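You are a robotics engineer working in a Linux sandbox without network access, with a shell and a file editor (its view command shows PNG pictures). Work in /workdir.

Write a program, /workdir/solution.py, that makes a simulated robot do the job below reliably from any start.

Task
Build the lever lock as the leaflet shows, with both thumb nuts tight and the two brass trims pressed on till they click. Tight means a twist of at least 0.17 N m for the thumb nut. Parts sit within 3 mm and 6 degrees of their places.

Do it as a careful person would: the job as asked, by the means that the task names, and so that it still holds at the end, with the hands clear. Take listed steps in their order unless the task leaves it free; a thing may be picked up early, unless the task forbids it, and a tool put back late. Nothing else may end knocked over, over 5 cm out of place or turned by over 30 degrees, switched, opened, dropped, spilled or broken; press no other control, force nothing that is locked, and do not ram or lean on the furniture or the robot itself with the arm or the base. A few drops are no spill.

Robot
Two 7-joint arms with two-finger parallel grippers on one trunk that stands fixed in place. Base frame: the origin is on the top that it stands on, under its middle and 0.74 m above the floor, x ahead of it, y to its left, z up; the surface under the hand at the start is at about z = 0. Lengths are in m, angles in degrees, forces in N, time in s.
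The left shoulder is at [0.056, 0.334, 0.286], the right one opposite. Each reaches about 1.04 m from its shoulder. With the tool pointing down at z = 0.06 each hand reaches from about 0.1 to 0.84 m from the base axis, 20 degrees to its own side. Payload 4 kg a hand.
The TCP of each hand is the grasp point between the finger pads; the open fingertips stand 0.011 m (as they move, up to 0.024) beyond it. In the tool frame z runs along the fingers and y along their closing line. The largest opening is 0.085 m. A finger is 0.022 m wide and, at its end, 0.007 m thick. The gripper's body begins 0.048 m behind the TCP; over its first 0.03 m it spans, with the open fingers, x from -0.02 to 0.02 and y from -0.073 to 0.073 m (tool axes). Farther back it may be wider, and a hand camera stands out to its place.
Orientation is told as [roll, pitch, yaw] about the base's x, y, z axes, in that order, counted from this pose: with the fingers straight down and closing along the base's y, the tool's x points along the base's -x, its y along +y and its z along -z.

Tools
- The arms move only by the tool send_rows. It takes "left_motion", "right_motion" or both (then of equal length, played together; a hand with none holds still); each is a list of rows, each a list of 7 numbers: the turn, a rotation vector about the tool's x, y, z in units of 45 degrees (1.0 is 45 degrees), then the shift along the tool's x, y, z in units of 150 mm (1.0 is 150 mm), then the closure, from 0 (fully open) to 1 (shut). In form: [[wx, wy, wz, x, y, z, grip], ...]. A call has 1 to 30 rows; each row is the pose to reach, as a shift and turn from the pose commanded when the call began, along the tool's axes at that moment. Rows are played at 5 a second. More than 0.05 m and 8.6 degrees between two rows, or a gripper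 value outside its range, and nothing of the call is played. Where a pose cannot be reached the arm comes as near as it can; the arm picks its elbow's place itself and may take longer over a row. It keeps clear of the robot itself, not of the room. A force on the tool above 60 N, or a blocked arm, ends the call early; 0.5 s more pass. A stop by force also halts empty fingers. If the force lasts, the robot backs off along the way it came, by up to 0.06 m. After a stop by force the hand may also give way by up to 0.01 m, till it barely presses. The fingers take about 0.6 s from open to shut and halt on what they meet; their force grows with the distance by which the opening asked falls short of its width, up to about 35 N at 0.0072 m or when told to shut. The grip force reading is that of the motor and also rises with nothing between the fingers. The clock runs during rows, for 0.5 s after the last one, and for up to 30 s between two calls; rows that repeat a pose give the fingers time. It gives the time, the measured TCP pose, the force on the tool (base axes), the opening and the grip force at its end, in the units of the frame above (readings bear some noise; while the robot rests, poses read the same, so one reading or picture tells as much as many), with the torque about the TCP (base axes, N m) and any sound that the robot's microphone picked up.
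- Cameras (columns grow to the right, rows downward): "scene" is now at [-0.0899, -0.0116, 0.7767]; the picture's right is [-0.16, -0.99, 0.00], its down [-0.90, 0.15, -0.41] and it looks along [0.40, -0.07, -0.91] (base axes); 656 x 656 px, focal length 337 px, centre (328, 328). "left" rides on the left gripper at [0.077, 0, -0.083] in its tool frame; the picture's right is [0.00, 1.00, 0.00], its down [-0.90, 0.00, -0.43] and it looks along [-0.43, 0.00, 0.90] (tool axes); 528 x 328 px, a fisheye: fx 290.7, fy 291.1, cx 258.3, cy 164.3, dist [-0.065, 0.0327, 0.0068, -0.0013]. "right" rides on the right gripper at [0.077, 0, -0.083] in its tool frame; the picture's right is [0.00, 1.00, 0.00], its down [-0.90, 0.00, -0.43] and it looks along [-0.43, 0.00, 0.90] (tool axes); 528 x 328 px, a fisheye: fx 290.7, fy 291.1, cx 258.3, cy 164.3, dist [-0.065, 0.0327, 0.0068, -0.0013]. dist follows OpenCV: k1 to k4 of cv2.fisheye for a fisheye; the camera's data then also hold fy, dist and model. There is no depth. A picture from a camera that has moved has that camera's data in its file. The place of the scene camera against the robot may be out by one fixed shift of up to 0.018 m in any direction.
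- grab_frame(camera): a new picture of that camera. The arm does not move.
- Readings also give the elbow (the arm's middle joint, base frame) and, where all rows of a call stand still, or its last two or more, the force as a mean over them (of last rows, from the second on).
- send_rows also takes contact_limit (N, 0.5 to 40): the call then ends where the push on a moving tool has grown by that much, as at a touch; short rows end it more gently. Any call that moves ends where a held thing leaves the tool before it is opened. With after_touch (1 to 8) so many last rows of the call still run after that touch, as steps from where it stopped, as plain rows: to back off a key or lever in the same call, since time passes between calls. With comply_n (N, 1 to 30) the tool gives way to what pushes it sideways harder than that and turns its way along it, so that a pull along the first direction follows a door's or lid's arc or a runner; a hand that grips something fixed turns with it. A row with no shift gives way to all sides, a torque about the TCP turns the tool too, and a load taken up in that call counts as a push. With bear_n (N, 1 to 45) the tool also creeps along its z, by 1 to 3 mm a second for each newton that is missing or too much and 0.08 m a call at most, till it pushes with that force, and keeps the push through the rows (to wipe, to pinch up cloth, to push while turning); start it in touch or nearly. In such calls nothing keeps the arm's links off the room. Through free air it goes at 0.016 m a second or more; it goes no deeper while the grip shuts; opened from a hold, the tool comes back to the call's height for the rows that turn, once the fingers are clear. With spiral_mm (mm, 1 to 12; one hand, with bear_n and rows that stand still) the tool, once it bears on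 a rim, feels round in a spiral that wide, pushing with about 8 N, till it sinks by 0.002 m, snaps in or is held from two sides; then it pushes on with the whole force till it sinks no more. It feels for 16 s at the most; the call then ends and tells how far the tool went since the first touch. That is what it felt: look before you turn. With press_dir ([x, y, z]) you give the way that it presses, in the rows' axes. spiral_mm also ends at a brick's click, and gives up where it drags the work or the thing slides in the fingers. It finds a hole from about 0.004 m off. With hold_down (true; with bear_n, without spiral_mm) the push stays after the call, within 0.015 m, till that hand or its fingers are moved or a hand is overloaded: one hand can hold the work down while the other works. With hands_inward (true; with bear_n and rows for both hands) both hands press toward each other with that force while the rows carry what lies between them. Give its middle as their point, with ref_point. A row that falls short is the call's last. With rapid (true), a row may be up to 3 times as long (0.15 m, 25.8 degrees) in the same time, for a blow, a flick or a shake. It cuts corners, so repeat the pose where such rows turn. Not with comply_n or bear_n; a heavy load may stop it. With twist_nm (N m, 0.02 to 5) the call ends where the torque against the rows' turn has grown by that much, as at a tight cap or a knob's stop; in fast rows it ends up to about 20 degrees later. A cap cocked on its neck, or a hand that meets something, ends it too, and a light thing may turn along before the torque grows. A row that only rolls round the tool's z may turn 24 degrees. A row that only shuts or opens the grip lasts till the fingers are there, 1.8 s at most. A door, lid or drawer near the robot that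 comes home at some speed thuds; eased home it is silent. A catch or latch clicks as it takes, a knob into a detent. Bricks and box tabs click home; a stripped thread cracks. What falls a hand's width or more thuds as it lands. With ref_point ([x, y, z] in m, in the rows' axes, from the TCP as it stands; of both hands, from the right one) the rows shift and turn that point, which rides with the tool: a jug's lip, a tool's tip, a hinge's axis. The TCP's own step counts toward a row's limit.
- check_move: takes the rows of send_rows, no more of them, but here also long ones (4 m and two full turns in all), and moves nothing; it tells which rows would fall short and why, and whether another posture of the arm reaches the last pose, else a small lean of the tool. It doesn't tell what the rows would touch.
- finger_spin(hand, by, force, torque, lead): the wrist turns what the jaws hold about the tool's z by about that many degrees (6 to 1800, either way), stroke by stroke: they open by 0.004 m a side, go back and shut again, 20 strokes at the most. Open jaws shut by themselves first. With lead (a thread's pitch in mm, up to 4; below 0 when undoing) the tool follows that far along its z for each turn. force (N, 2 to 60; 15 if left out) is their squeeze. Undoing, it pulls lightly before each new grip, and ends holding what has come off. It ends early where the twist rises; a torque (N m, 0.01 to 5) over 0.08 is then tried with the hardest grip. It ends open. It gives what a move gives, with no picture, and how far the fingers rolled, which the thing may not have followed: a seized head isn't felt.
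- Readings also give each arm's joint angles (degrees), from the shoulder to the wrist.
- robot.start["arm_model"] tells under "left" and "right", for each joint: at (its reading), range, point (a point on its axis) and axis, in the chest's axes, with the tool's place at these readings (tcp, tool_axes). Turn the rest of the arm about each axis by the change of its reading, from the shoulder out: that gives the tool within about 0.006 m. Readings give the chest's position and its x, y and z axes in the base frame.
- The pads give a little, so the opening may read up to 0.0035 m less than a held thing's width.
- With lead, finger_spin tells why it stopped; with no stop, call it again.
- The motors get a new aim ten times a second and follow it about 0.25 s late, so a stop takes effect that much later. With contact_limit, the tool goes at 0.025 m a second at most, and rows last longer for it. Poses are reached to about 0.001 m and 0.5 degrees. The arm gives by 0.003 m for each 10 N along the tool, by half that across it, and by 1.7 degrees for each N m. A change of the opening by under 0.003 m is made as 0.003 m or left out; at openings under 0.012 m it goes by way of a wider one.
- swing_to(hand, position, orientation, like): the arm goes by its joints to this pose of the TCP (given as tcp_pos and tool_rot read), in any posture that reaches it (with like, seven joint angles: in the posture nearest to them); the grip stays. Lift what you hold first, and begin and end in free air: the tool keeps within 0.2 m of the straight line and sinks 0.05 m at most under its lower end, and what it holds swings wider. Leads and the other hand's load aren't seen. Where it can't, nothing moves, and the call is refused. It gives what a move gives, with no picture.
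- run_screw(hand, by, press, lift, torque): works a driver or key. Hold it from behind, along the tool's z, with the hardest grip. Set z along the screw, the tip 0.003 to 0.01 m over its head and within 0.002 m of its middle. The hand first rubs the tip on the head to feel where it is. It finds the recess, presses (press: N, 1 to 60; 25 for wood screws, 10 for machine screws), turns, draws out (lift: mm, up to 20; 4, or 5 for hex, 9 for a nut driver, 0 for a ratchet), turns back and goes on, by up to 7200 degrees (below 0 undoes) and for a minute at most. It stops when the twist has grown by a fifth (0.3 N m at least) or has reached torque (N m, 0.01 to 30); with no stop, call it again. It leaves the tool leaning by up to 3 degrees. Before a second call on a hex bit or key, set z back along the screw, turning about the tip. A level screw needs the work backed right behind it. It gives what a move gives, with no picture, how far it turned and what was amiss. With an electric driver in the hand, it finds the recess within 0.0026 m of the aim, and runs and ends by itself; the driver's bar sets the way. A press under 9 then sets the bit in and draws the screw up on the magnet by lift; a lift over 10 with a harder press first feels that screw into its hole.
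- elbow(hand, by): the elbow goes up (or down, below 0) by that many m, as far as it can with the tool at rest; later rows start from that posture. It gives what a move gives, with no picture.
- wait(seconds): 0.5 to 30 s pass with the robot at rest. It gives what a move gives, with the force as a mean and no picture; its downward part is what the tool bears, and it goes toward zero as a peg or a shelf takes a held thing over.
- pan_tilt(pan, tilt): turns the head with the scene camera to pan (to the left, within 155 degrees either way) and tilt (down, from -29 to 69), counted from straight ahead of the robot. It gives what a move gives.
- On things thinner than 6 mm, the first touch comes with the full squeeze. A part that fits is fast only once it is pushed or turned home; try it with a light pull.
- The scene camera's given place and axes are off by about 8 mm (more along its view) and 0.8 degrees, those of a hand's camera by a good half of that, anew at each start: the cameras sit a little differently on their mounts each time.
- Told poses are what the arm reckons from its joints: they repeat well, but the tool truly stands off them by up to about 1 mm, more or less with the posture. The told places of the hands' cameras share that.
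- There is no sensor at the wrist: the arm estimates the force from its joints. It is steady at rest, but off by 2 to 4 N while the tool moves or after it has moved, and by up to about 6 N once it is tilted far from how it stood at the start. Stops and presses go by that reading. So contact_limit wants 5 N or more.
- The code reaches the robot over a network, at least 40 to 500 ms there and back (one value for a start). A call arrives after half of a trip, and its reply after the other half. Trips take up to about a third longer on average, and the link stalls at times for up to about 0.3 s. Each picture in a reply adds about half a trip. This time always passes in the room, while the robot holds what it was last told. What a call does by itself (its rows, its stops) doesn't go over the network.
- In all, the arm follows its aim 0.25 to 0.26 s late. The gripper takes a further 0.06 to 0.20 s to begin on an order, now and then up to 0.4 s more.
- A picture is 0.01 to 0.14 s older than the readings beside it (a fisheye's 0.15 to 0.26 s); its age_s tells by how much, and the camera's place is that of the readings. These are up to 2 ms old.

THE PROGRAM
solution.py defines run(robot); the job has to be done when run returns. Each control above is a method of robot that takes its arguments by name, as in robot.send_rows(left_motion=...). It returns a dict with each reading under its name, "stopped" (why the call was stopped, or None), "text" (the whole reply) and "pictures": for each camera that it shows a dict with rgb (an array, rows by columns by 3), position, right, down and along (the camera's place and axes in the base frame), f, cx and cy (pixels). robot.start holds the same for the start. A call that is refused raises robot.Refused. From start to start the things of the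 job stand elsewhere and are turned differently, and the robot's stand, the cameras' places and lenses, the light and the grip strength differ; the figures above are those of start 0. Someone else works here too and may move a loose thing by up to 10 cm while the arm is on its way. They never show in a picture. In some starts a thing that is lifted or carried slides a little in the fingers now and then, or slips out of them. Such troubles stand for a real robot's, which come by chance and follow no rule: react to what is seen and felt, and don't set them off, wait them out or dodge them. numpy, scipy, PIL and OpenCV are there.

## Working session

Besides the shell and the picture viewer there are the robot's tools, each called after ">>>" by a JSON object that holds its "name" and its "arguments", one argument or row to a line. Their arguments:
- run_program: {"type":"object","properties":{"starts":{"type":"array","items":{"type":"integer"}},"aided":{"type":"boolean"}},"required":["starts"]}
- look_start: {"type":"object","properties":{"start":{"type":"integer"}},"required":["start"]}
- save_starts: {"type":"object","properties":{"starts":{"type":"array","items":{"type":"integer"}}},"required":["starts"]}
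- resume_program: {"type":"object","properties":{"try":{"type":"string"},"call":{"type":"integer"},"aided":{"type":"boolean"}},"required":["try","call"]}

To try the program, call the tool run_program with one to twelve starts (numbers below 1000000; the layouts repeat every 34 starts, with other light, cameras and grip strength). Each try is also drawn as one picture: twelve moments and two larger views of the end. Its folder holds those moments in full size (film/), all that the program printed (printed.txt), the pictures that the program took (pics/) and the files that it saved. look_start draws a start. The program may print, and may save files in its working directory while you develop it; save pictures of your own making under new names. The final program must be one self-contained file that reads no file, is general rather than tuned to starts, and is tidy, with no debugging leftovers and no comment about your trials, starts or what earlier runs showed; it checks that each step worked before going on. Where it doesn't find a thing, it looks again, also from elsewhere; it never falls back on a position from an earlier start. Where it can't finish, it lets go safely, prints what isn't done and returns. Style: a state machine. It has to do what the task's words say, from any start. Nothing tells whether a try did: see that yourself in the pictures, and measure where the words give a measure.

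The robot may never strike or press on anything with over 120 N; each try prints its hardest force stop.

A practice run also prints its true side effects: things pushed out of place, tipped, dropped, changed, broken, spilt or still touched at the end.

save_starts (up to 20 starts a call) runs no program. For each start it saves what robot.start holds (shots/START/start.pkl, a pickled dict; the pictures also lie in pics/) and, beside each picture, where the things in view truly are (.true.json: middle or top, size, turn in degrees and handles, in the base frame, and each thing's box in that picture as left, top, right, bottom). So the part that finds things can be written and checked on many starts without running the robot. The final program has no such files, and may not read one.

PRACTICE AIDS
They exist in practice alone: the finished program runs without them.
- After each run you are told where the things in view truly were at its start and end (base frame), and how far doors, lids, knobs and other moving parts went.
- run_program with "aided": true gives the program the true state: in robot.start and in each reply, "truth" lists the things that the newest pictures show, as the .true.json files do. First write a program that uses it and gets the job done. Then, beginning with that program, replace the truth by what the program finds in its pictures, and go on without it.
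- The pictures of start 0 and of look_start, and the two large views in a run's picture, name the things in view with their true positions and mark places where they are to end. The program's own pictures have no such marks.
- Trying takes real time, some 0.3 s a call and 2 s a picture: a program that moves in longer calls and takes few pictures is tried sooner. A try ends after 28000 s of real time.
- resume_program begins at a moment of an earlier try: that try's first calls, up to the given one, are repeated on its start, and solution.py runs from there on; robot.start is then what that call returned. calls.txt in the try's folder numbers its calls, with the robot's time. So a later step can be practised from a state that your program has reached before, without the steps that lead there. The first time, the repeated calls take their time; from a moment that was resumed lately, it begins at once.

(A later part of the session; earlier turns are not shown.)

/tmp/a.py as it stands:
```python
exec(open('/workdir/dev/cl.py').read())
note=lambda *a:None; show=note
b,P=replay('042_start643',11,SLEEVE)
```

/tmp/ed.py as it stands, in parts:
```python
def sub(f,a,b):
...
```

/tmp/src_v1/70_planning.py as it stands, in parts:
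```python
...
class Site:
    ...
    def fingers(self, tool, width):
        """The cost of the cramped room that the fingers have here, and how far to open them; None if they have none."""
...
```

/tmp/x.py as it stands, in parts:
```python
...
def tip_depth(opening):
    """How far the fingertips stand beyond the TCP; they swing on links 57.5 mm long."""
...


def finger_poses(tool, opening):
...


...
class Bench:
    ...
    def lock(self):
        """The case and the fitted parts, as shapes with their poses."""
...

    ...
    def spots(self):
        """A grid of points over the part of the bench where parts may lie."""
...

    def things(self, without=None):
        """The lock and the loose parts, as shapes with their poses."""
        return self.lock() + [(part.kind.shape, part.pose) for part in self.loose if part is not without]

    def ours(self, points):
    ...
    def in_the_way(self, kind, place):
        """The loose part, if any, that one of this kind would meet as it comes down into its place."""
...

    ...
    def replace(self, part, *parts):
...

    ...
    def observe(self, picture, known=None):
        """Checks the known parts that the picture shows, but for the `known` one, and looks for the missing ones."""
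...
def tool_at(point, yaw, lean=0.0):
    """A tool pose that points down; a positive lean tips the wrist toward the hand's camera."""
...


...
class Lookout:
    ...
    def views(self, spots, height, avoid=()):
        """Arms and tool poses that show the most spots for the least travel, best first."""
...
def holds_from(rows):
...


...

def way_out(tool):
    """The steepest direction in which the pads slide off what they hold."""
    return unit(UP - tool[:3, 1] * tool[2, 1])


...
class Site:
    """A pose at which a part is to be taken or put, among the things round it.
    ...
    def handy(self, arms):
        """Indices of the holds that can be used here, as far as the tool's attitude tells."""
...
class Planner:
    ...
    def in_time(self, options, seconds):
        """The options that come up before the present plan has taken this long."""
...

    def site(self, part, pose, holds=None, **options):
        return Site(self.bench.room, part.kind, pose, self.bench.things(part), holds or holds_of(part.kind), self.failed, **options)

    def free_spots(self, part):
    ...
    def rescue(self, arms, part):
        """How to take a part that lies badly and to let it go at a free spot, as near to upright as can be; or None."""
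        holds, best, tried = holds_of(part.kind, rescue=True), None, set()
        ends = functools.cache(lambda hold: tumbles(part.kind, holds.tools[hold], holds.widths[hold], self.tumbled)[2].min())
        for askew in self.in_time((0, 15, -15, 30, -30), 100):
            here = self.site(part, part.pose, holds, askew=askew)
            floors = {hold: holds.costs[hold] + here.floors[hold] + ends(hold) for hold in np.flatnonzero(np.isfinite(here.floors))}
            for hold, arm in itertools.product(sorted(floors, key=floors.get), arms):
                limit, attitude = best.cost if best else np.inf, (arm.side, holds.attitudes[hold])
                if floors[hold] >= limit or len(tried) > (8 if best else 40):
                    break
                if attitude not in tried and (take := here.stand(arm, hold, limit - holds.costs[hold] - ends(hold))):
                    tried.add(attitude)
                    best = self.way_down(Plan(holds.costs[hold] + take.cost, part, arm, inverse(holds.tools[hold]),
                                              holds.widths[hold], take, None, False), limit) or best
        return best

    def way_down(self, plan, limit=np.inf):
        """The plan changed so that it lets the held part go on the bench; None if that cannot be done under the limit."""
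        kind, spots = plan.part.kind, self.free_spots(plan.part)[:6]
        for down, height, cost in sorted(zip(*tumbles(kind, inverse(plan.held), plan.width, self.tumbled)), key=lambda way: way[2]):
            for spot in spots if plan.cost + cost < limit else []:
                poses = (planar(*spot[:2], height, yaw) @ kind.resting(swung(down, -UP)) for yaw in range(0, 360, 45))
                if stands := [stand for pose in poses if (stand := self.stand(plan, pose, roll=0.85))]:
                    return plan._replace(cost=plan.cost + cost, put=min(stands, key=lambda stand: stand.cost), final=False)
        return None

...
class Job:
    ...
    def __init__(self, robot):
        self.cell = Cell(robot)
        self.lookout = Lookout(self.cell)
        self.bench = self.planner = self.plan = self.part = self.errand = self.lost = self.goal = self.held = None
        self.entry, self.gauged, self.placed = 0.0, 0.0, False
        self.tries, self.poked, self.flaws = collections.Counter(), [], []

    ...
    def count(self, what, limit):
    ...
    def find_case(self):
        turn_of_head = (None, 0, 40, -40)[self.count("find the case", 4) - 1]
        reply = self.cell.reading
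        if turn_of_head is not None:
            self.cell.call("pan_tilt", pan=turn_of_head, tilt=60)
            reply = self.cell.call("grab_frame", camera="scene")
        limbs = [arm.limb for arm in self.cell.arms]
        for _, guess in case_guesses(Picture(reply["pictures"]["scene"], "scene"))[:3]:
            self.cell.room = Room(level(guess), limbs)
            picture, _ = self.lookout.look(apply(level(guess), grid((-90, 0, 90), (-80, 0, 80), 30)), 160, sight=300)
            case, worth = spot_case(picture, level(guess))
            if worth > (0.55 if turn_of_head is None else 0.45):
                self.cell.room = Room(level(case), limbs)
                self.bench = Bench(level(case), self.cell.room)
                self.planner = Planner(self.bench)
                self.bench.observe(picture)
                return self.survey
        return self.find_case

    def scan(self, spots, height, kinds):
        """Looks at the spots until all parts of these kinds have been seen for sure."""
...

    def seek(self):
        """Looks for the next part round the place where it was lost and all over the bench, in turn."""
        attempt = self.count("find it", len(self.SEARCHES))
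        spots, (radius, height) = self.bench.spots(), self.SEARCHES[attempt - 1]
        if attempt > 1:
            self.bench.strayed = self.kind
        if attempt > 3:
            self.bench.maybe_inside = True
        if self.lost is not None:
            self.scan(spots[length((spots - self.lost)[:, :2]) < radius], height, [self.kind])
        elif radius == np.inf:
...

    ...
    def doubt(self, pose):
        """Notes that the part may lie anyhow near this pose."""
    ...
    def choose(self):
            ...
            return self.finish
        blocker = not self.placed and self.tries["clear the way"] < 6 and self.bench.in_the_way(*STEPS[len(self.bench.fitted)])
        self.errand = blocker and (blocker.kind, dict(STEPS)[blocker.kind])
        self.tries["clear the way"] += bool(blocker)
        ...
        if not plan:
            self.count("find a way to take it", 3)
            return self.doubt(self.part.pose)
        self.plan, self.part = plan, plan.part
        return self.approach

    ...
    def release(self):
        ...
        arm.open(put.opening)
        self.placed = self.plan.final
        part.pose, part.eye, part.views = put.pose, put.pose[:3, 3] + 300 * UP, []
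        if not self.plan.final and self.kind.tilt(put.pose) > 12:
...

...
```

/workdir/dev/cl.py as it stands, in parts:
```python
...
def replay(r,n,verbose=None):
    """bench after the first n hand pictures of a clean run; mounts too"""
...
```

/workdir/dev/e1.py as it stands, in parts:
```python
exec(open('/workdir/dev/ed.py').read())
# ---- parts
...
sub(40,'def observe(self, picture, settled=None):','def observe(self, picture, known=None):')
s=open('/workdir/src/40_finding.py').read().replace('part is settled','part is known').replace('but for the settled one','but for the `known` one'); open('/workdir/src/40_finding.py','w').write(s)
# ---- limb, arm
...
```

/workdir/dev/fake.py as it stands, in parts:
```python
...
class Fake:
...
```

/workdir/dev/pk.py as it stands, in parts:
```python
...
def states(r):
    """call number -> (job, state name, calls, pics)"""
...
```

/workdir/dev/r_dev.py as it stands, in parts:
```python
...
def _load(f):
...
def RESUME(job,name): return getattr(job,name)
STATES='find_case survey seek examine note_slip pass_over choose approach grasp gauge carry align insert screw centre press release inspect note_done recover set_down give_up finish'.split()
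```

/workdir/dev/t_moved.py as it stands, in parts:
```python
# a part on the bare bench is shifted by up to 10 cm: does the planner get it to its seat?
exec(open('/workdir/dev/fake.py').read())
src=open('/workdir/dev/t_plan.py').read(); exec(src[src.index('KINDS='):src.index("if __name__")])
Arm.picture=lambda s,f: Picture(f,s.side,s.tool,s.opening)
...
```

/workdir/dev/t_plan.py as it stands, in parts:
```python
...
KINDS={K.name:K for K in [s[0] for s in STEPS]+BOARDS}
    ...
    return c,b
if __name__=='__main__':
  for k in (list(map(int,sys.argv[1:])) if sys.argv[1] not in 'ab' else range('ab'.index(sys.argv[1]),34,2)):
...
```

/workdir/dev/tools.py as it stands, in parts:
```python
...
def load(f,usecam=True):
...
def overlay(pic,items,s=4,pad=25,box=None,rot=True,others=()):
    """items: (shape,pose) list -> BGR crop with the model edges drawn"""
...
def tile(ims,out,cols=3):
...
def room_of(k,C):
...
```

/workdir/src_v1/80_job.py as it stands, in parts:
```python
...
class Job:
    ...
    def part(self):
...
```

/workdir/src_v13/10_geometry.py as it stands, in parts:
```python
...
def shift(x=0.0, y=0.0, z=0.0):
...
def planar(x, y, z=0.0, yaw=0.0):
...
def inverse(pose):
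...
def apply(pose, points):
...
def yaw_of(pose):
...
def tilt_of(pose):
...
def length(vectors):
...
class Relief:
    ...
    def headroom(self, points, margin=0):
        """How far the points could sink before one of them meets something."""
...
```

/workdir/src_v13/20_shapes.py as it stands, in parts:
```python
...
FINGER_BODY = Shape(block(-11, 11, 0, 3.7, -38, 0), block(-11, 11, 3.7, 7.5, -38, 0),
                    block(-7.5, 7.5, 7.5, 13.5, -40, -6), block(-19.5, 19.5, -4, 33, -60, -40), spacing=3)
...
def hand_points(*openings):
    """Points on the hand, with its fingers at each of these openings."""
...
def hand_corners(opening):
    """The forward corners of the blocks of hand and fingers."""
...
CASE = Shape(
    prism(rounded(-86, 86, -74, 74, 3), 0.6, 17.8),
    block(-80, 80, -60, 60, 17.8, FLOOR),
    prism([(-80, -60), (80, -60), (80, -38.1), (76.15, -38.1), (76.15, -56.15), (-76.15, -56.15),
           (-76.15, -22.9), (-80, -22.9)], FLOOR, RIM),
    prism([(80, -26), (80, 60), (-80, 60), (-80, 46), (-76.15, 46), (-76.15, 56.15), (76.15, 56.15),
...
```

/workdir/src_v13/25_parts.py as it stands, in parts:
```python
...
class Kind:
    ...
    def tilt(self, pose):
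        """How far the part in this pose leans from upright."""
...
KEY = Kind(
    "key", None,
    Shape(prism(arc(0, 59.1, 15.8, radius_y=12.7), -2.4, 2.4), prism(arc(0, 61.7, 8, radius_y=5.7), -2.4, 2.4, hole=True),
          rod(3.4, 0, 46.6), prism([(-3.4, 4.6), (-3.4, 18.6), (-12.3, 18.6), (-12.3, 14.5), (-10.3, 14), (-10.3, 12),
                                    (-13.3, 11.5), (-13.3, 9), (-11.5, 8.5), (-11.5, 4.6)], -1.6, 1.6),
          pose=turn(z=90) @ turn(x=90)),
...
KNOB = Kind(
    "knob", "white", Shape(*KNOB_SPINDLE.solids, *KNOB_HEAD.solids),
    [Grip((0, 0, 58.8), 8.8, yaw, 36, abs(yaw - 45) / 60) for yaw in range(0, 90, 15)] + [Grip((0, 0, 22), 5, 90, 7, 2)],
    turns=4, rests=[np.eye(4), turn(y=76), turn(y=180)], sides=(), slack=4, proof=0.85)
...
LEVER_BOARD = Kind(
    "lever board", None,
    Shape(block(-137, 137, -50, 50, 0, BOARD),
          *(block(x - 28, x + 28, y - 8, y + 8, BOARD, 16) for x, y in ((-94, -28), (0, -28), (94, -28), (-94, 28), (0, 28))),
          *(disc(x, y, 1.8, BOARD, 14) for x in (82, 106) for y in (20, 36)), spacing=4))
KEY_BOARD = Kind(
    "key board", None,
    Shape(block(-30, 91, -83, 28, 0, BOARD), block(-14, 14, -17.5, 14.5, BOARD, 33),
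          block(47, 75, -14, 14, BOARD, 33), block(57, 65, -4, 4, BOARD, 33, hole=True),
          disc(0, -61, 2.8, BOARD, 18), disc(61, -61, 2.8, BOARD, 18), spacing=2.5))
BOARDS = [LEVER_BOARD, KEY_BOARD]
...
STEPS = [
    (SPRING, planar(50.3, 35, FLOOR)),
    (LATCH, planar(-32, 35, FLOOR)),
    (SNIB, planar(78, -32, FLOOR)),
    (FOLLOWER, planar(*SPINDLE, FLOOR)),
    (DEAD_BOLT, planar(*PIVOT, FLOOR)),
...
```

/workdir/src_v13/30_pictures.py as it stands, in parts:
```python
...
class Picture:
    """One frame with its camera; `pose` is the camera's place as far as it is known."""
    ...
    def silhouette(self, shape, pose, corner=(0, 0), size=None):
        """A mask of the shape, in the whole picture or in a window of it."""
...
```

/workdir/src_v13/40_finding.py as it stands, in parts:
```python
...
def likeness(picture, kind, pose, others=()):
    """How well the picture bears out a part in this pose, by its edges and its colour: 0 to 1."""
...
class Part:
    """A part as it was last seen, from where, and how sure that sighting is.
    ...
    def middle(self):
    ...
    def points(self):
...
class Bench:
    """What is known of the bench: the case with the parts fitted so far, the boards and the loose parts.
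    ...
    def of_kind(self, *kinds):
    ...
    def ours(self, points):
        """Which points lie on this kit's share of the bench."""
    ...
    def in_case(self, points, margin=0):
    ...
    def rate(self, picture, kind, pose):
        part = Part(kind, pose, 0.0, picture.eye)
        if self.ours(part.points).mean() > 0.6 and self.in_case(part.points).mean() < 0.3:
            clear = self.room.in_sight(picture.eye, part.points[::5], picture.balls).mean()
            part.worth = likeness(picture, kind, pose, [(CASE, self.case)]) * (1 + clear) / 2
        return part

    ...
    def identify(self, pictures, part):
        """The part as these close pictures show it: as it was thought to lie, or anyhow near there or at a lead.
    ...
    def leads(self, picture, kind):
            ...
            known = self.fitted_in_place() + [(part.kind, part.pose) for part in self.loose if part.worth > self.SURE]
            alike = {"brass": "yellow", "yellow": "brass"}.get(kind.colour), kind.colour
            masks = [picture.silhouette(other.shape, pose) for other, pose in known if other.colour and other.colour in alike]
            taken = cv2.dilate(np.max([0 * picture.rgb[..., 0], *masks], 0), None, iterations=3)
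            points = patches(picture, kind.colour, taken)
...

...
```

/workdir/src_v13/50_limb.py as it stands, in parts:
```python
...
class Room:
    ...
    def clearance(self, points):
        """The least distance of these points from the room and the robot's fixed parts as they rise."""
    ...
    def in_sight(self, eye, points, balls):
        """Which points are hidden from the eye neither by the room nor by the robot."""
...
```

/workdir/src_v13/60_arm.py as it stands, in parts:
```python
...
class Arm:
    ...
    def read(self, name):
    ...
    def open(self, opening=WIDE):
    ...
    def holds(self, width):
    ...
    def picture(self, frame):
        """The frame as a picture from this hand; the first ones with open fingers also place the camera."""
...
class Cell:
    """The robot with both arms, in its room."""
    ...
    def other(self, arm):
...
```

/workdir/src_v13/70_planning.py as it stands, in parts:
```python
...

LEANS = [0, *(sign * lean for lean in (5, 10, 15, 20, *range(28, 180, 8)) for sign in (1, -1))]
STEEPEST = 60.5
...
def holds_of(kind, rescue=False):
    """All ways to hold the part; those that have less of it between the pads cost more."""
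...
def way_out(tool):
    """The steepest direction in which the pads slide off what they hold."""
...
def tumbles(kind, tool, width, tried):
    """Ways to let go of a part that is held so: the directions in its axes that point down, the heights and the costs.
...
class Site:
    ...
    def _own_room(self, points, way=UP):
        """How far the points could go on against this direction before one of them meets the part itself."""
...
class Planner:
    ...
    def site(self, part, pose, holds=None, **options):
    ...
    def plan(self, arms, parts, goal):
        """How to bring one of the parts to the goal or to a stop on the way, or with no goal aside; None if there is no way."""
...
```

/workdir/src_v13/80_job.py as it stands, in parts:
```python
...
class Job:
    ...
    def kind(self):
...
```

```bash
cd /workdir && cat > /tmp/b.py <<'EOF'
exec(open('/workdir/dev/cl.py').read())
exec(open('/workdir/dev/fake.py').read().split('\n',2)[2])
Arm.picture=lambda s,f: Picture(f,s.side,s.tool,s.opening)
_nn=note
note=lambda *a:None; show=note
b,P=replay('042_start637',8)
print([(q.kind.name,q.middle.round().tolist(),round(yaw_of(q.pose))) for q in b.of_kind(*BOARDS)], b.case[:3,3])
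for K,G in STEPS[:9]:
    b.fitted.append((K,G)); b.loose=[q for q in b.loose if q.kind is not K]
K,G=STEPS[9]; b.loose=[q for q in b.loose if q.kind is not K]
T=planar(382,-83,0,-93)@K.rests[0]; part=Part(K,T,1,strayed=True); b.loose.append(part)
f=b.identify(P[-2:],part); print(f.worth,f.middle,K.tilt(f.pose),yaw_of(f.pose))
pickle.dump(dict(case=b.case,loose=[(q.kind.name,q.pose,q.worth,0) for q in b.loose],found=f.pose),open('/tmp/b637.pkl','wb'))
cell=Cell(Fake(25)); pl=Planner(b)
for pose in T,f.pose:
    part.pose=pose; t=time.time(); p=pl.plan(cell.arms,[part],b.case@shift(z=K.drop)@G); print(p and (p.cost,p.width,p.final),time.time()-t)
EOF
time python /tmp/b.py
```

```text
[('key board', [440.0, -347.0, 16.0], -82), ('lever board', [447.0, -97.0, 8.0], -93)] [ 291.98 -110.99    0.  ]
0.8010164391994476 [380.9  -83.8    1.87] 179.99999774112726 94.46715906138927
(np.float64(4.201265288257804), np.float64(63.0), False) 1.3221864700317383
None 0.06569385528564453
real	0m29.256s
user	0m37.703s
sys	0m0.360s
```

```bash
cd /workdir && cat > /tmp/c.py <<'EOF'
exec(open('/workdir/dev/fake.py').read())
src=open('/workdir/dev/t_plan.py').read(); exec(src[src.index('KINDS='):src.index("if __name__")])
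Arm.picture=lambda s,f: Picture(f,s.side,s.tool,s.opening)
d=pickle.load(open('/tmp/b637.pkl','rb')); C=d['case']; b=Bench(C,room_of(25,C)); b.fitted=STEPS[:9]
b.loose=[Part(KINDS[n],T,w) for n,T,w,_ in d['loose']]; K,G=STEPS[9]; part=b.of_kind(K)[0]; part.pose=d['found']; part.strayed=True
cell=Cell(Fake(25)); pl=Planner(b); holds=holds_of(K,True)
print(apply(inverse(C),part.middle), part.points[:,2].min(), apply(inverse(C),b.of_kind(LEVER_BOARD)[0].middle))
s=pl.site(part,part.pose,holds); ok=np.flatnonzero(np.isfinite(s.floors)); print(len(ok),len(holds.costs))
print(collections.Counter(holds.widths[ok]))
for h in np.flatnonzero(holds.widths==63):
    T=part.pose@holds.tools[h]
    if T[2,2]<-0.999:
        c=apply(T,hand_corners(64.5)); print(h,T[:3,3].round(1),s.floors[h],round(float(s.around.headroom(c)),2),round(float(s._own_room(c)),2),s.fingers(h,0) if np.isfinite(s.floors[h]) else '')
EOF
python /tmp/c.py | head -50
```

```text
[-27.4   88.86   1.87] -0.12786641107523877 [-14.21 154.88   8.  ]
5 44744
Counter({np.float64(63.0): 5})
```

```bash
cd /workdir && cat >> /tmp/c.py <<'EOF'
for h in ok:
    T=part.pose@holds.tools[h]; print(h,T[:3,3].round(1),180-tilt_of(T),s.floors[h],s.fingers(h,0),tumbles(K,holds.tools[h],63,[])[2].min(),s._own_room(apply(T,hand_points(64.5)),way_out(T)))
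    for spare in 10,4,1:
        p=apply(T,hand_points(63,63+spare)); print('   ',spare,s.around.headroom(p),s._own_room(p[-2*len(FINGER_BODY.points):],way_out(T)),b.room.clearance(p[::7]))
EOF
python /tmp/c.py | head -50
```

```text
[-27.4   88.86   1.87] -0.12786641107523877 [-14.21 154.88   8.  ]
5 44744
Counter({np.float64(63.0): 5})
24862 [383.  -83.8  21.4] 24.000000138161084 2.000000077754119 None 42.459234909494825 35.426510915539666
    10 -10.755770210055402 301.0875330082738 112.15204511440521
    4 -9.42740714988399 36.038965973177255 112.15204511440521
    1 -9.42740714988399 -0.07138050980262278 112.15204511440521
24970 [382.8 -83.8  19.4] 8.000000138161283 0.6666667444208008 None 42.75065424757345 36.38319545145373
    10 -0.013466458130793058 300.9184808930092 107.08963459320825
    4 -0.013466458130793058 37.04708654335411 107.08963459320825
    1 -0.013466458130793058 36.255092790225035 107.08963459320825
25954 [388.4 -84.1  19.8] 55.99999986183904 4.666666721393949 None 9.995367560601213 298.9123239165896
    10 -0.10907306226248892 300.281328892058 25.658474192604757
    4 -0.10907306226248892 299.28721550304346 25.658474192604757
    1 -0.10907306226248892 298.83998583225355 25.658474192604757
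26207 [383.  -83.8  21.4] 24.000000138161084 2.000000077754119 None 40.208900449798556 35.426510915539666
    10 -10.755770210055395 301.0875330082738 115.37076887161783
    4 -9.42740714988399 36.038965973177255 114.04316415107216
    1 -9.42740714988399 -0.07138050980262278 113.45142126957761
26315 [382.8 -83.8  19.4] 8.000000138161283 0.6666667444208008 None 42.63600542030762 36.38319545145373
    10 -0.01346645813079661 300.9184808930092 115.04229263113116
    4 -0.01346645813079661 37.04708654335411 114.05805867315176
    1 -0.01346645813079661 36.255092790225035 113.62079072062451
```

```bash
cd /workdir && cat dev/ed.py; cat > /tmp/e.py <<'EOF'
exec(open('/workdir/dev/ed.py').read())
sub('70_planning','''LEANS = [0, *(sign * lean for lean in (5, 10, 15, 20, *range(28, 180, 8)) for sign in (1, -1))]''',
'''LEANS = [0, *(sign * lean for lean in (5, 10, 15, 20, *range(28, 180, 8)) for sign in (1, -1)), 90, -90, 180]''')
sub('40_finding','''        if self.ours(part.points).mean() > 0.6 and self.in_case(part.points).mean() < 0.3:
            clear = self.room.in_sight(picture.eye, part.points[::5], picture.balls).mean()
            part.worth = likeness(picture, kind, pose, [(CASE, self.case)]) * (1 + clear) / 2
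''','''        ours = self.ours(part.points).mean()
        if ours > 0.6 and self.in_case(part.points).mean() < 0.3:
            clear = self.room.in_sight(picture.eye, part.points[::5], picture.balls).mean()
            part.worth = likeness(picture, kind, pose, [(CASE, self.case)]) * min(ours + 0.1, (1 + clear) / 2)
''')
sub('40_finding','''            alike = {"brass": "yellow", "yellow": "brass"}.get(kind.colour), kind.colour
            masks = [picture.silhouette(other.shape, pose) for other, pose in known if other.colour and other.colour in alike]
''','''            alike = kind.colour, *{"brass": ["yellow"], "yellow": ["brass"], "white": ["brass", "steel"]}.get(kind.colour, [])
            masks = [picture.silhouette(other.shape, pose) for other, pose in known if other.colour in alike]
''')
EOF
sed -n 1,20p dev/ed.py >/dev/null; python /tmp/e.py && python /tmp/c.py | head -3 && python /tmp/a.py 2>&1 | cut -c1-200 | tail -8
```

```text
def sub(f,a,b):
    f='/workdir/src/'+[g for g in __import__('os').listdir('/workdir/src') if g.startswith(str(f))][0]
    s=open(f).read(); assert s.count(a)==1,(f,a,s.count(a)); open(f,'w').write(s.replace(a,b))
def cut(f,a,b,new):
    "replaces from the start of a up to (not including) b"
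    f='/workdir/src/'+[g for g in __import__('os').listdir('/workdir/src') if g.startswith(str(f))][0]
    s=open(f).read(); assert s.count(a)==1,(f,a,s.count(a)); i=s.index(a); j=s.index(b,i+1) if b else len(s); open(f,'w').write(s[:i]+new+s[j:])
[-27.4   88.86   1.87] -0.12786641107523877 [-14.21 154.88   8.  ]
13 47600
Counter({np.float64(63.0): 13})
012_right [([128.0, 211.0, 12.0], np.float64(0.72))] ['lever board', 'spring', 'yellow lever', 'sleeve']
014_left [([128.0, 211.0, 12.0], np.float64(0.72)), ([480.0, 550.0, 7.0], np.float64(0.47))] ['lever board', 'spring', 'sleeve']
018_right [([412.0, 10.0, 12.0], np.float64(0.87)), ([128.0, 211.0, 12.0], np.float64(0.72))] ['spring']
020_left [([412.0, 10.0, 12.0], np.float64(0.87)), ([128.0, 211.0, 12.0], np.float64(0.72))] ['spring']
023_left [([412.0, 10.0, 12.0], np.float64(0.87)), ([128.0, 211.0, 12.0], np.float64(0.72))] ['spring']
026_right [([412.0, 10.0, 12.0], np.float64(0.87)), ([128.0, 211.0, 12.0], np.float64(0.72))] ['spring']
030_right [([412.0, 10.0, 12.0], np.float64(0.87)), ([128.0, 211.0, 12.0], np.float64(0.72))] ['spring']
036_left [([412.0, 10.0, 12.0], np.float64(0.87)), ([128.0, 211.0, 12.0], np.float64(0.72))] ['key']Exception ignored on flushing sys.stdout:
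BrokenPipeError: [Errno 32] Broken pipe
```

```bash
cd /workdir && cat > /tmp/d.py <<'EOF'
exec(open('/workdir/dev/cl.py').read())
exec(open('/workdir/dev/fake.py').read().split('\n',2)[2])
Arm.picture=lambda s,f: Picture(f,s.side,s.tool,s.opening)
note=lambda *a:None; show=note
b,P=replay('042_start638',7)
print([(q.kind.name,q.middle.round().tolist(),round(yaw_of(q.pose))) for q in b.loose if length(q.middle-(528,162,0))<130], b.case[:3,3])
K,G=STEPS[0]; b.loose=[q for q in b.loose if q.kind is not K]
T=planar(528,162,0,174)@K.rests[0]; part=Part(K,T,1,strayed=True); b.loose.append(part)
f=b.identify(P[-2:],part); print(f.worth,f.middle,K.tilt(f.pose),yaw_of(f.pose)); part.pose=f.pose
pickle.dump(dict(case=b.case,loose=[(q.kind.name,q.pose,q.worth,0) for q in b.loose],found=f.pose),open('/tmp/b638.pkl','wb'))
cell=Cell(Fake(26)); pl=Planner(b); full=list(b.loose)
for gone in ([KNOB],[KEY],[KNOB,KEY],[KNOB,KEY,KEY_BOARD]):
    b.loose=[q for q in full if q.kind not in gone]
    t=time.time(); p=pl.plan(cell.arms,[part],b.case@shift(z=K.drop)@G); print([g.name for g in gone],p and (p.cost,p.width,p.final,180-tilt_of(p.take.tool)),time.time()-t)
EOF
time python /tmp/d.py; ls runs/030_start*/ | head -20; ls runs | tail -150 | cut -c1-3 | uniq -c | tail -14
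```

```text
[('knob', [490.0, 150.0, 42.0], 70), ('key', [479.0, 195.0, 44.0], -100), ('sleeve', [425.0, 163.0, 20.0], 8), ('key board', [445.0, 170.0, 16.0], -101), ('spring', [603.0, 145.0, 6.0], -5)] [293.15 390.6    0.  ]
0.7275370931625367 [527.36 162.34   7.04] 3.129243226194726 -12.621646535298265
['knob'] (np.float64(13.79820209452077), np.float64(12.8), True, 3.1292432261947454) 7.417227745056152
['key'] (np.float64(16.499931390202775), np.float64(32.0), False, 5.8963792624562075) 10.957030296325684
['knob', 'key'] (np.float64(13.639666333142925), np.float64(12.8), True, 1.8707567738050273) 7.404222726821899
['knob', 'key', 'key board'] (np.float64(12.139218445442925), np.float64(12.8), True, 6.870756773805169) 4.21184778213501
runs/030_start306/:
aims.txt
calls.txt
film.png
log.txt
o008_examine.jpg
o009_approach.jpg
o010_align.jpg
o011_inspect.jpg
o014_examine.jpg
o015_approach.jpg
o016_align.jpg
o017_inspect.jpg
o019_align.jpg
o020_align.jpg
o021_align.jpg
o022_inspect.jpg
o025_examine.jpg
o026_approach.jpg
o027_align.jpg
     10 029
     10 030
     10 031
      4 032
     10 033
     10 034
     10 035
      1 036
     10 037
     10 038
     12 039
     10 040
      9 041
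     10 042
real	0m52.371s
user	1m2.392s
sys	0m0.368s
```

```bash
cd /workdir && cat > /tmp/e.py <<'EOF'
exec(open('/workdir/dev/ed.py').read())
sub('40','''    def things(self, without=None):
        """The lock and the loose parts, as shapes with their poses."""
        return self.lock() + [(part.kind.shape, part.pose) for part in self.loose if part is not without]
''','''    def things(self, *without):
        """The lock and the loose parts, as shapes with their poses."""
        return self.lock() + [(part.kind.shape, part.pose) for part in self.loose if part not in without]
''')
sub('70','''def way_out(tool):''','''def pinches_of(part):
    """Holds made up for the part as it lies: wherever the pads would meet it on two sides that face each other."""
    rows = []
    for yaw, lean in itertools.product(range(0, 360, 10), (0, 15, -15, 30, -30, 45, -45)):
        tool = inverse(part.pose) @ tool_at(part.middle, yaw, lean)
        points = apply(inverse(tool), part.kind.shape.points)
        for x, depth in itertools.product(np.arange(points[:, 0].min() - 7, points[:, 0].max() + 7, 3), (3, 4.5, 6.5, 9)):
            beside = np.abs(points[:, 0] - x) - 11
            tip = points[beside < 0, 2].min(initial=part.kind.radius) + depth
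            covered, inner = (points[(beside < -rim) & (points[:, 2] < tip - rim)] for rim in (0, 1.5))
            if not len(inner):
                continue
            low, high = covered[:, 1].min(), covered[:, 1].max()
            taper = high - low - np.ptp(inner[:, 1])
            skew = cdist(covered[covered[:, 1] < low + 0.6, ::2], covered[covered[:, 1] > high - 0.6, ::2]).min()
            if 3.5 < high - low < 75 and taper < 1.6 and skew < 0.3 * (high - low):
                width = round(high - low)
                rows.append((tool @ shift(x, (low + high) / 2, tip - tip_depth(width)), width,
                             3 * taper + 20 * skew / width + 30 / depth + 40 / len(inner)))
    return holds_from(rows) if rows else holds_of(part.kind)


def way_out(tool):''')
sub('70','''    def site(self, part, pose, holds=None, **options):
        return Site(self.bench.room, part.kind, pose, self.bench.things(part), holds or holds_of(part.kind), self.failed, **options)
''','''    def site(self, part, pose, holds=None, without=(), **options):
        things = self.bench.things(part, *without)
        return Site(self.bench.room, part.kind, pose, things, holds or holds_of(part.kind), self.failed, **options)
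''')
sub('70','''        holds, best, tried = holds_of(part.kind, rescue=True), None, set()
        ends = functools.cache(lambda hold: tumbles(part.kind, holds.tools[hold], holds.widths[hold], self.tumbled)[2].min())
        for askew in self.in_time((0, 15, -15, 30, -30), 100):
''','''        best = self._lift(arms, part, holds_of(part.kind, rescue=True), self.in_time((0, 15, -15, 30, -30), 100))
        return best or (self._lift(arms, part, pinches_of(part), [0]) if len(part.views) > 1 else None)

    def _lift(self, arms, part, holds, askews):
        ends = functools.cache(lambda hold: tumbles(part.kind, holds.tools[hold], holds.widths[hold], self.tumbled)[2].min())
        best, tried = None, set()
        for askew in askews:
''')
sub('70','''    def way_down(self, plan, limit=np.inf):''','''    def hindrance(self, arms, part):
        """A loose part that has to be set aside for a hand to get at this one; None if that would not help."""
        gaps = {other: cdist(other.points[:, :2], part.points[:, :2]).min() for other in self.bench.loose}
        near = sorted((other for other in gaps if gaps[other] < 70 and other.kind not in (part.kind, *BOARDS)),
                      key=lambda other: (other.kind is KEY, gaps[other]))
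        for gone in [[other] for other in near] + [near] * (len(near) > 1):
            if len(self.site(part, part.pose, holds_of(part.kind, rescue=True), gone).handy(arms)):
                return gone[0]
        return None

    def way_down(self, plan, limit=np.inf):''')
sub('80','''        self.bench = self.planner = self.plan = self.part = self.errand = self.lost = self.goal = self.held = None
''','''        self.bench = self.planner = self.plan = self.part = self.goal = self.held = None
        self.errand = self.hindrance = self.lost = None
''')
sub('80','''    def seek(self):''','''    def resurvey(self):
        """Drops the leads that seem to be false, and looks all over the bench for the part lying in its usual way."""
        strayed, self.bench.strayed = self.bench.strayed, None
        for part in self.bench.of_kind(self.kind):
            if part.strayed:
                self.bench.replace(part)
        self.scan(self.bench.spots(), 200, [self.kind])
        self.bench.strayed = strayed
        for part in self.bench.of_kind(self.kind):
            part.strayed = strayed is self.kind
        return self.choose

    def seek(self):''')
sub('80','''            self.bench.observe(picture)
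        return self.seek

    def examine''','''            self.bench.observe(picture)
        self.tries["miss"] += 1
        return self.resurvey if self.tries["miss"] % 4 == 3 else self.seek

    def examine''')
sub('80','''        blocker = not self.placed and self.tries["clear the way"] < 6 and self.bench.in_the_way(*STEPS[len(self.bench.fitted)])
''','''        blocker = self.hindrance if self.hindrance in self.bench.loose else self.bench.in_the_way(*STEPS[len(self.bench.fitted)])
        blocker = not self.placed and self.tries["clear the way"] < 9 and blocker
''')
sub('80','''            self.count("find a way to take it", 3)
            return self.doubt(self.part.pose)
''','''            attempt = self.count("find a way to take it", 6)
            self.hindrance = not blocker and len(self.part.views) > 1 and self.planner.hindrance(self.cell.arms, self.part)
            note("no plan", self.hindrance and self.hindrance.kind.name)
            if self.hindrance:
                return self.choose
            return self.resurvey if attempt == 3 and not self.placed else self.doubt(self.part.pose)
''')
sub('80','''        self.placed = self.plan.final
''','''        self.placed, self.hindrance = self.plan.final, None
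''')
EOF
python /tmp/e.py; sed -i "s/STATES='find_case survey seek/STATES='find_case survey resurvey seek/" dev/r_dev.py; python dev/final.py /tmp/x.py
cat > dev/t_pinch.py <<'EOF'
# planner on the last states of runs that ended without a plan
exec(open('/workdir/dev/pk.py').read())
note=lambda *a:None; show=note
ims=[]
for r in sys.argv[1:]:
    for f in states(r)[::-1]:
        job,name,calls,npic=_load(f)
        K=STEPS[len(job.bench.fitted)][0]; parts=[q for q in job.bench.of_kind(K) if q.strayed and len(q.views)>1]
        if parts: break
    else: print(r,'none'); continue
    part=parts[0]; pl=Planner(job.bench); pl.begun=time.process_time(); t=time.time()
    print(r,K.name,'at',apply(inverse(job.bench.case),part.middle).round(),'tilt %.0f'%K.tilt(part.pose),end=' ')
    p=pl._lift(job.cell.arms,part,holds_of(K,True),(0,15,-15,30,-30)); print('| old',p and round(p.cost,1),'%.0fs'%(time.time()-t),end=' '); t=time.time()
    H=pinches_of(part); q=pl._lift(job.cell.arms,part,H,[0]); print('| pinches',len(H.costs),q and (round(q.cost,1),q.width,round(q.take.opening,1),round(180-tilt_of(q.take.tool))),'%.0fs'%(time.time()-t),flush=True)
    q=q or p; v=part.views[-1]; v.name=r; v.tints={}
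    ims.append(overlay(v,[(K.shape,part.pose)]+([(FINGER_BODY,T) for T in finger_poses(q.take.tool,q.take.opening)] if q else []),s=3,pad=(95,75)))
tile(ims,'/workdir/v/m.png',3)
EOF
grep -l "Not done" runs/0{30,27,41}_start*/printed.txt | tr '\n' ' '; ls runs/030_start306/st | wc -l
```

```text
undefined: set()
unused: []
unread attrs: []
2949 lines; longest 145 over 130: 11 over 120: 85
runs/030_start306/printed.txt runs/030_start308/printed.txt runs/030_start310/printed.txt runs/030_start314/printed.txt runs/030_start315/printed.txt runs/030_start319/printed.txt runs/027_start187/printed.txt runs/027_start191/printed.txt runs/027_start193/printed.txt runs/027_start194/printed.txt runs/041_start630/printed.txt 8
```

```bash
cd /workdir && for r in 030_start306 030_start308 030_start310 030_start314 030_start315 030_start319 027_start193; do echo $r $(ls runs/$r/st | wc -l) $(tail -2 runs/$r/printed.txt | head -1); done; time timeout 560 python dev/t_pinch.py 041_start630 030_start306 030_start308 030_start310 030_start314 030_start315 030_start319 2>&1 | tail -20
```

```text
030_start306 8 blue lever: too many tries to find a way to take it
030_start308 3 sleeve: too many tries to find a way to take it
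030_start310 13 green lever: too many tries to find a way to take it
030_start314 16 sleeve: too many tries to find a way to take it
030_start315 1 follower: too many tries to find it
030_start319 14 red lever: too many tries to find a way to take it
027_start193 13 follower: too many tries to find a way to take it
041_start630 red lever at [-10.  44.  35.] tilt 50 | old None 1s | pinches 720 None 1s
030_start306 spring at [19. 96. 11.] tilt 12 | old 1.9 2s | pinches 2469 (np.float64(4.8), np.int64(13), np.int64(23), 0) 2s
030_start308 none
030_start310 none
030_start314 none
030_start315 none
030_start319 none
real	0m5.595s
user	0m5.854s
sys	0m0.233s
```

```bash
cd /workdir && for r in 306 308 310 314 315 319; do echo $r $(ls runs/030_start$r/p*examine.pkl 2>/dev/null | tail -2) $(grep examined runs/030_start$r/log.txt | tail -1 | cut -c1-100); done; cat > /tmp/f.py <<'EOF'
exec(open('/workdir/dev/pk.py').read())
note=lambda *a:None; show=note
for f in states('041_start630')[::-1]:
    job,name,calls,npic=_load(f); K=STEPS[len(job.bench.fitted)][0]; parts=[q for q in job.bench.of_kind(K) if q.strayed and len(q.views)>1]
    if parts: break
part=parts[0]; pl=Planner(job.bench); H=pinches_of(part); s=pl.site(part,part.pose,H); C=inverse(job.bench.case)
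print(apply(C,part.points).min(0),apply(C,part.points).max(0),(C@part.pose).round(2))
rows=[]
for h in range(len(H.costs)):
    T=part.pose@H.tools[h]; p=apply(T,hand_points(H.widths[h]+1.5)); rows.append((s.around.headroom(p),h))
for hr,h in sorted(rows,reverse=True)[:12]:
    T=C@part.pose@H.tools[h]; print(round(float(hr),1),H.widths[h],round(H.costs[h],1),apply(T,[0,0,tip_depth(H.widths[h])]).round(1),T[:3,2].round(2),T[:3,1].round(2),s.floors[h],np.isfinite(s.floors[h]) and s.fingers(h,0))
EOF
python /tmp/f.py
```

```text
306 runs/030_start306/p042_examine.pkl runs/030_start306/p043_examine.pkl 321 682s examined 0.66 [303.37 -79.69 29.98] [-0.08 -0.02 0.16] 26.13 [17.22 26.13]
308 runs/030_start308/p112_examine.pkl runs/030_start308/p113_examine.pkl 676 1508s examined 0.83 [204.93 384.50 29.49] [0.72 -0.11 0.21] 90.00 [13.41 90.11]
310 runs/030_start310/p063_examine.pkl runs/030_start310/p064_examine.pkl 502 1048s examined 0.76 [366.87 13.68 33.61] [0.03 -0.13 0.02] 47.96 [33.50 48.91]
314 runs/030_start314/p056_examine.pkl runs/030_start314/p057_examine.pkl 463 875s examined 0.78 [307.75 241.37 29.27] [-0.29 -0.11 -0.45] 89.96 [117.96 89.97]
315 runs/030_start315/p039_examine.pkl runs/030_start315/p040_examine.pkl 203 525s examined 0.31 [357.85 -30.77 66.36] [-118.70 -73.45 26.85] 56.66 [85.56 56.67]
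319 runs/030_start319/p035_examine.pkl runs/030_start319/p036_examine.pkl 282 644s examined 0.73 [213.11 124.30 33.44] [0.44 -0.46 0.16] 45.37 [29.10 45.96]
[-41.29  34.04  23.51] [21.72 53.71 46.39] [[ 1.    0.01 -0.01  9.74]
 [-0.    0.64  0.77 42.29]
 [ 0.01 -0.77  0.64 33.92]
 [ 0.    0.    0.    1.  ]]
3.4 5 18.9 [-44.7  37.3  44.2] [-0.25  0.05 -0.97] [0.18 0.98 0.  ] inf False
3.4 5 18.9 [-45.8  37.5  44.2] [-0.25  0.05 -0.97] [-0.18 -0.98 -0.  ] inf False
3.2 6 13.9 [-33.2  36.   41.6] [ 0. -0. -1.] [0.18 0.98 0.  ] inf False
3.2 6 13.9 [-33.   36.   41.6] [-0. -0. -1.] [-0.18 -0.98 -0.  ] inf False
3.2 6 15.8 [-33.3  37.3  41.6] [-0. -0. -1.] [-0. -1. -0.] inf False
3.2 6 15.8 [-34.3  37.3  41.5] [ 0. -0. -1.] [0. 1. 0.] inf False
3.2 6 15.2 [-36.1  36.5  41.5] [ 0. -0. -1.] [0.18 0.98 0.  ] inf False
3.2 6 16.0 [-36.3  37.3  41.5] [-0. -0. -1.] [-0. -1. -0.] inf False
3.2 6 15.2 [-35.9  36.5  41.5] [-0. -0. -1.] [-0.18 -0.98 -0.  ] inf False
3.2 6 16.1 [-37.3  37.3  41.5] [ 0. -0. -1.] [0. 1. 0.] inf False
3.2 6 17.3 [-38.9  37.   41.5] [-0. -0. -1.] [-0.18 -0.98 -0.  ] inf False
3.2 6 17.3 [-39.1  37.   41.5] [ 0. -0. -1.] [0.18 0.98 0.  ] inf False
```

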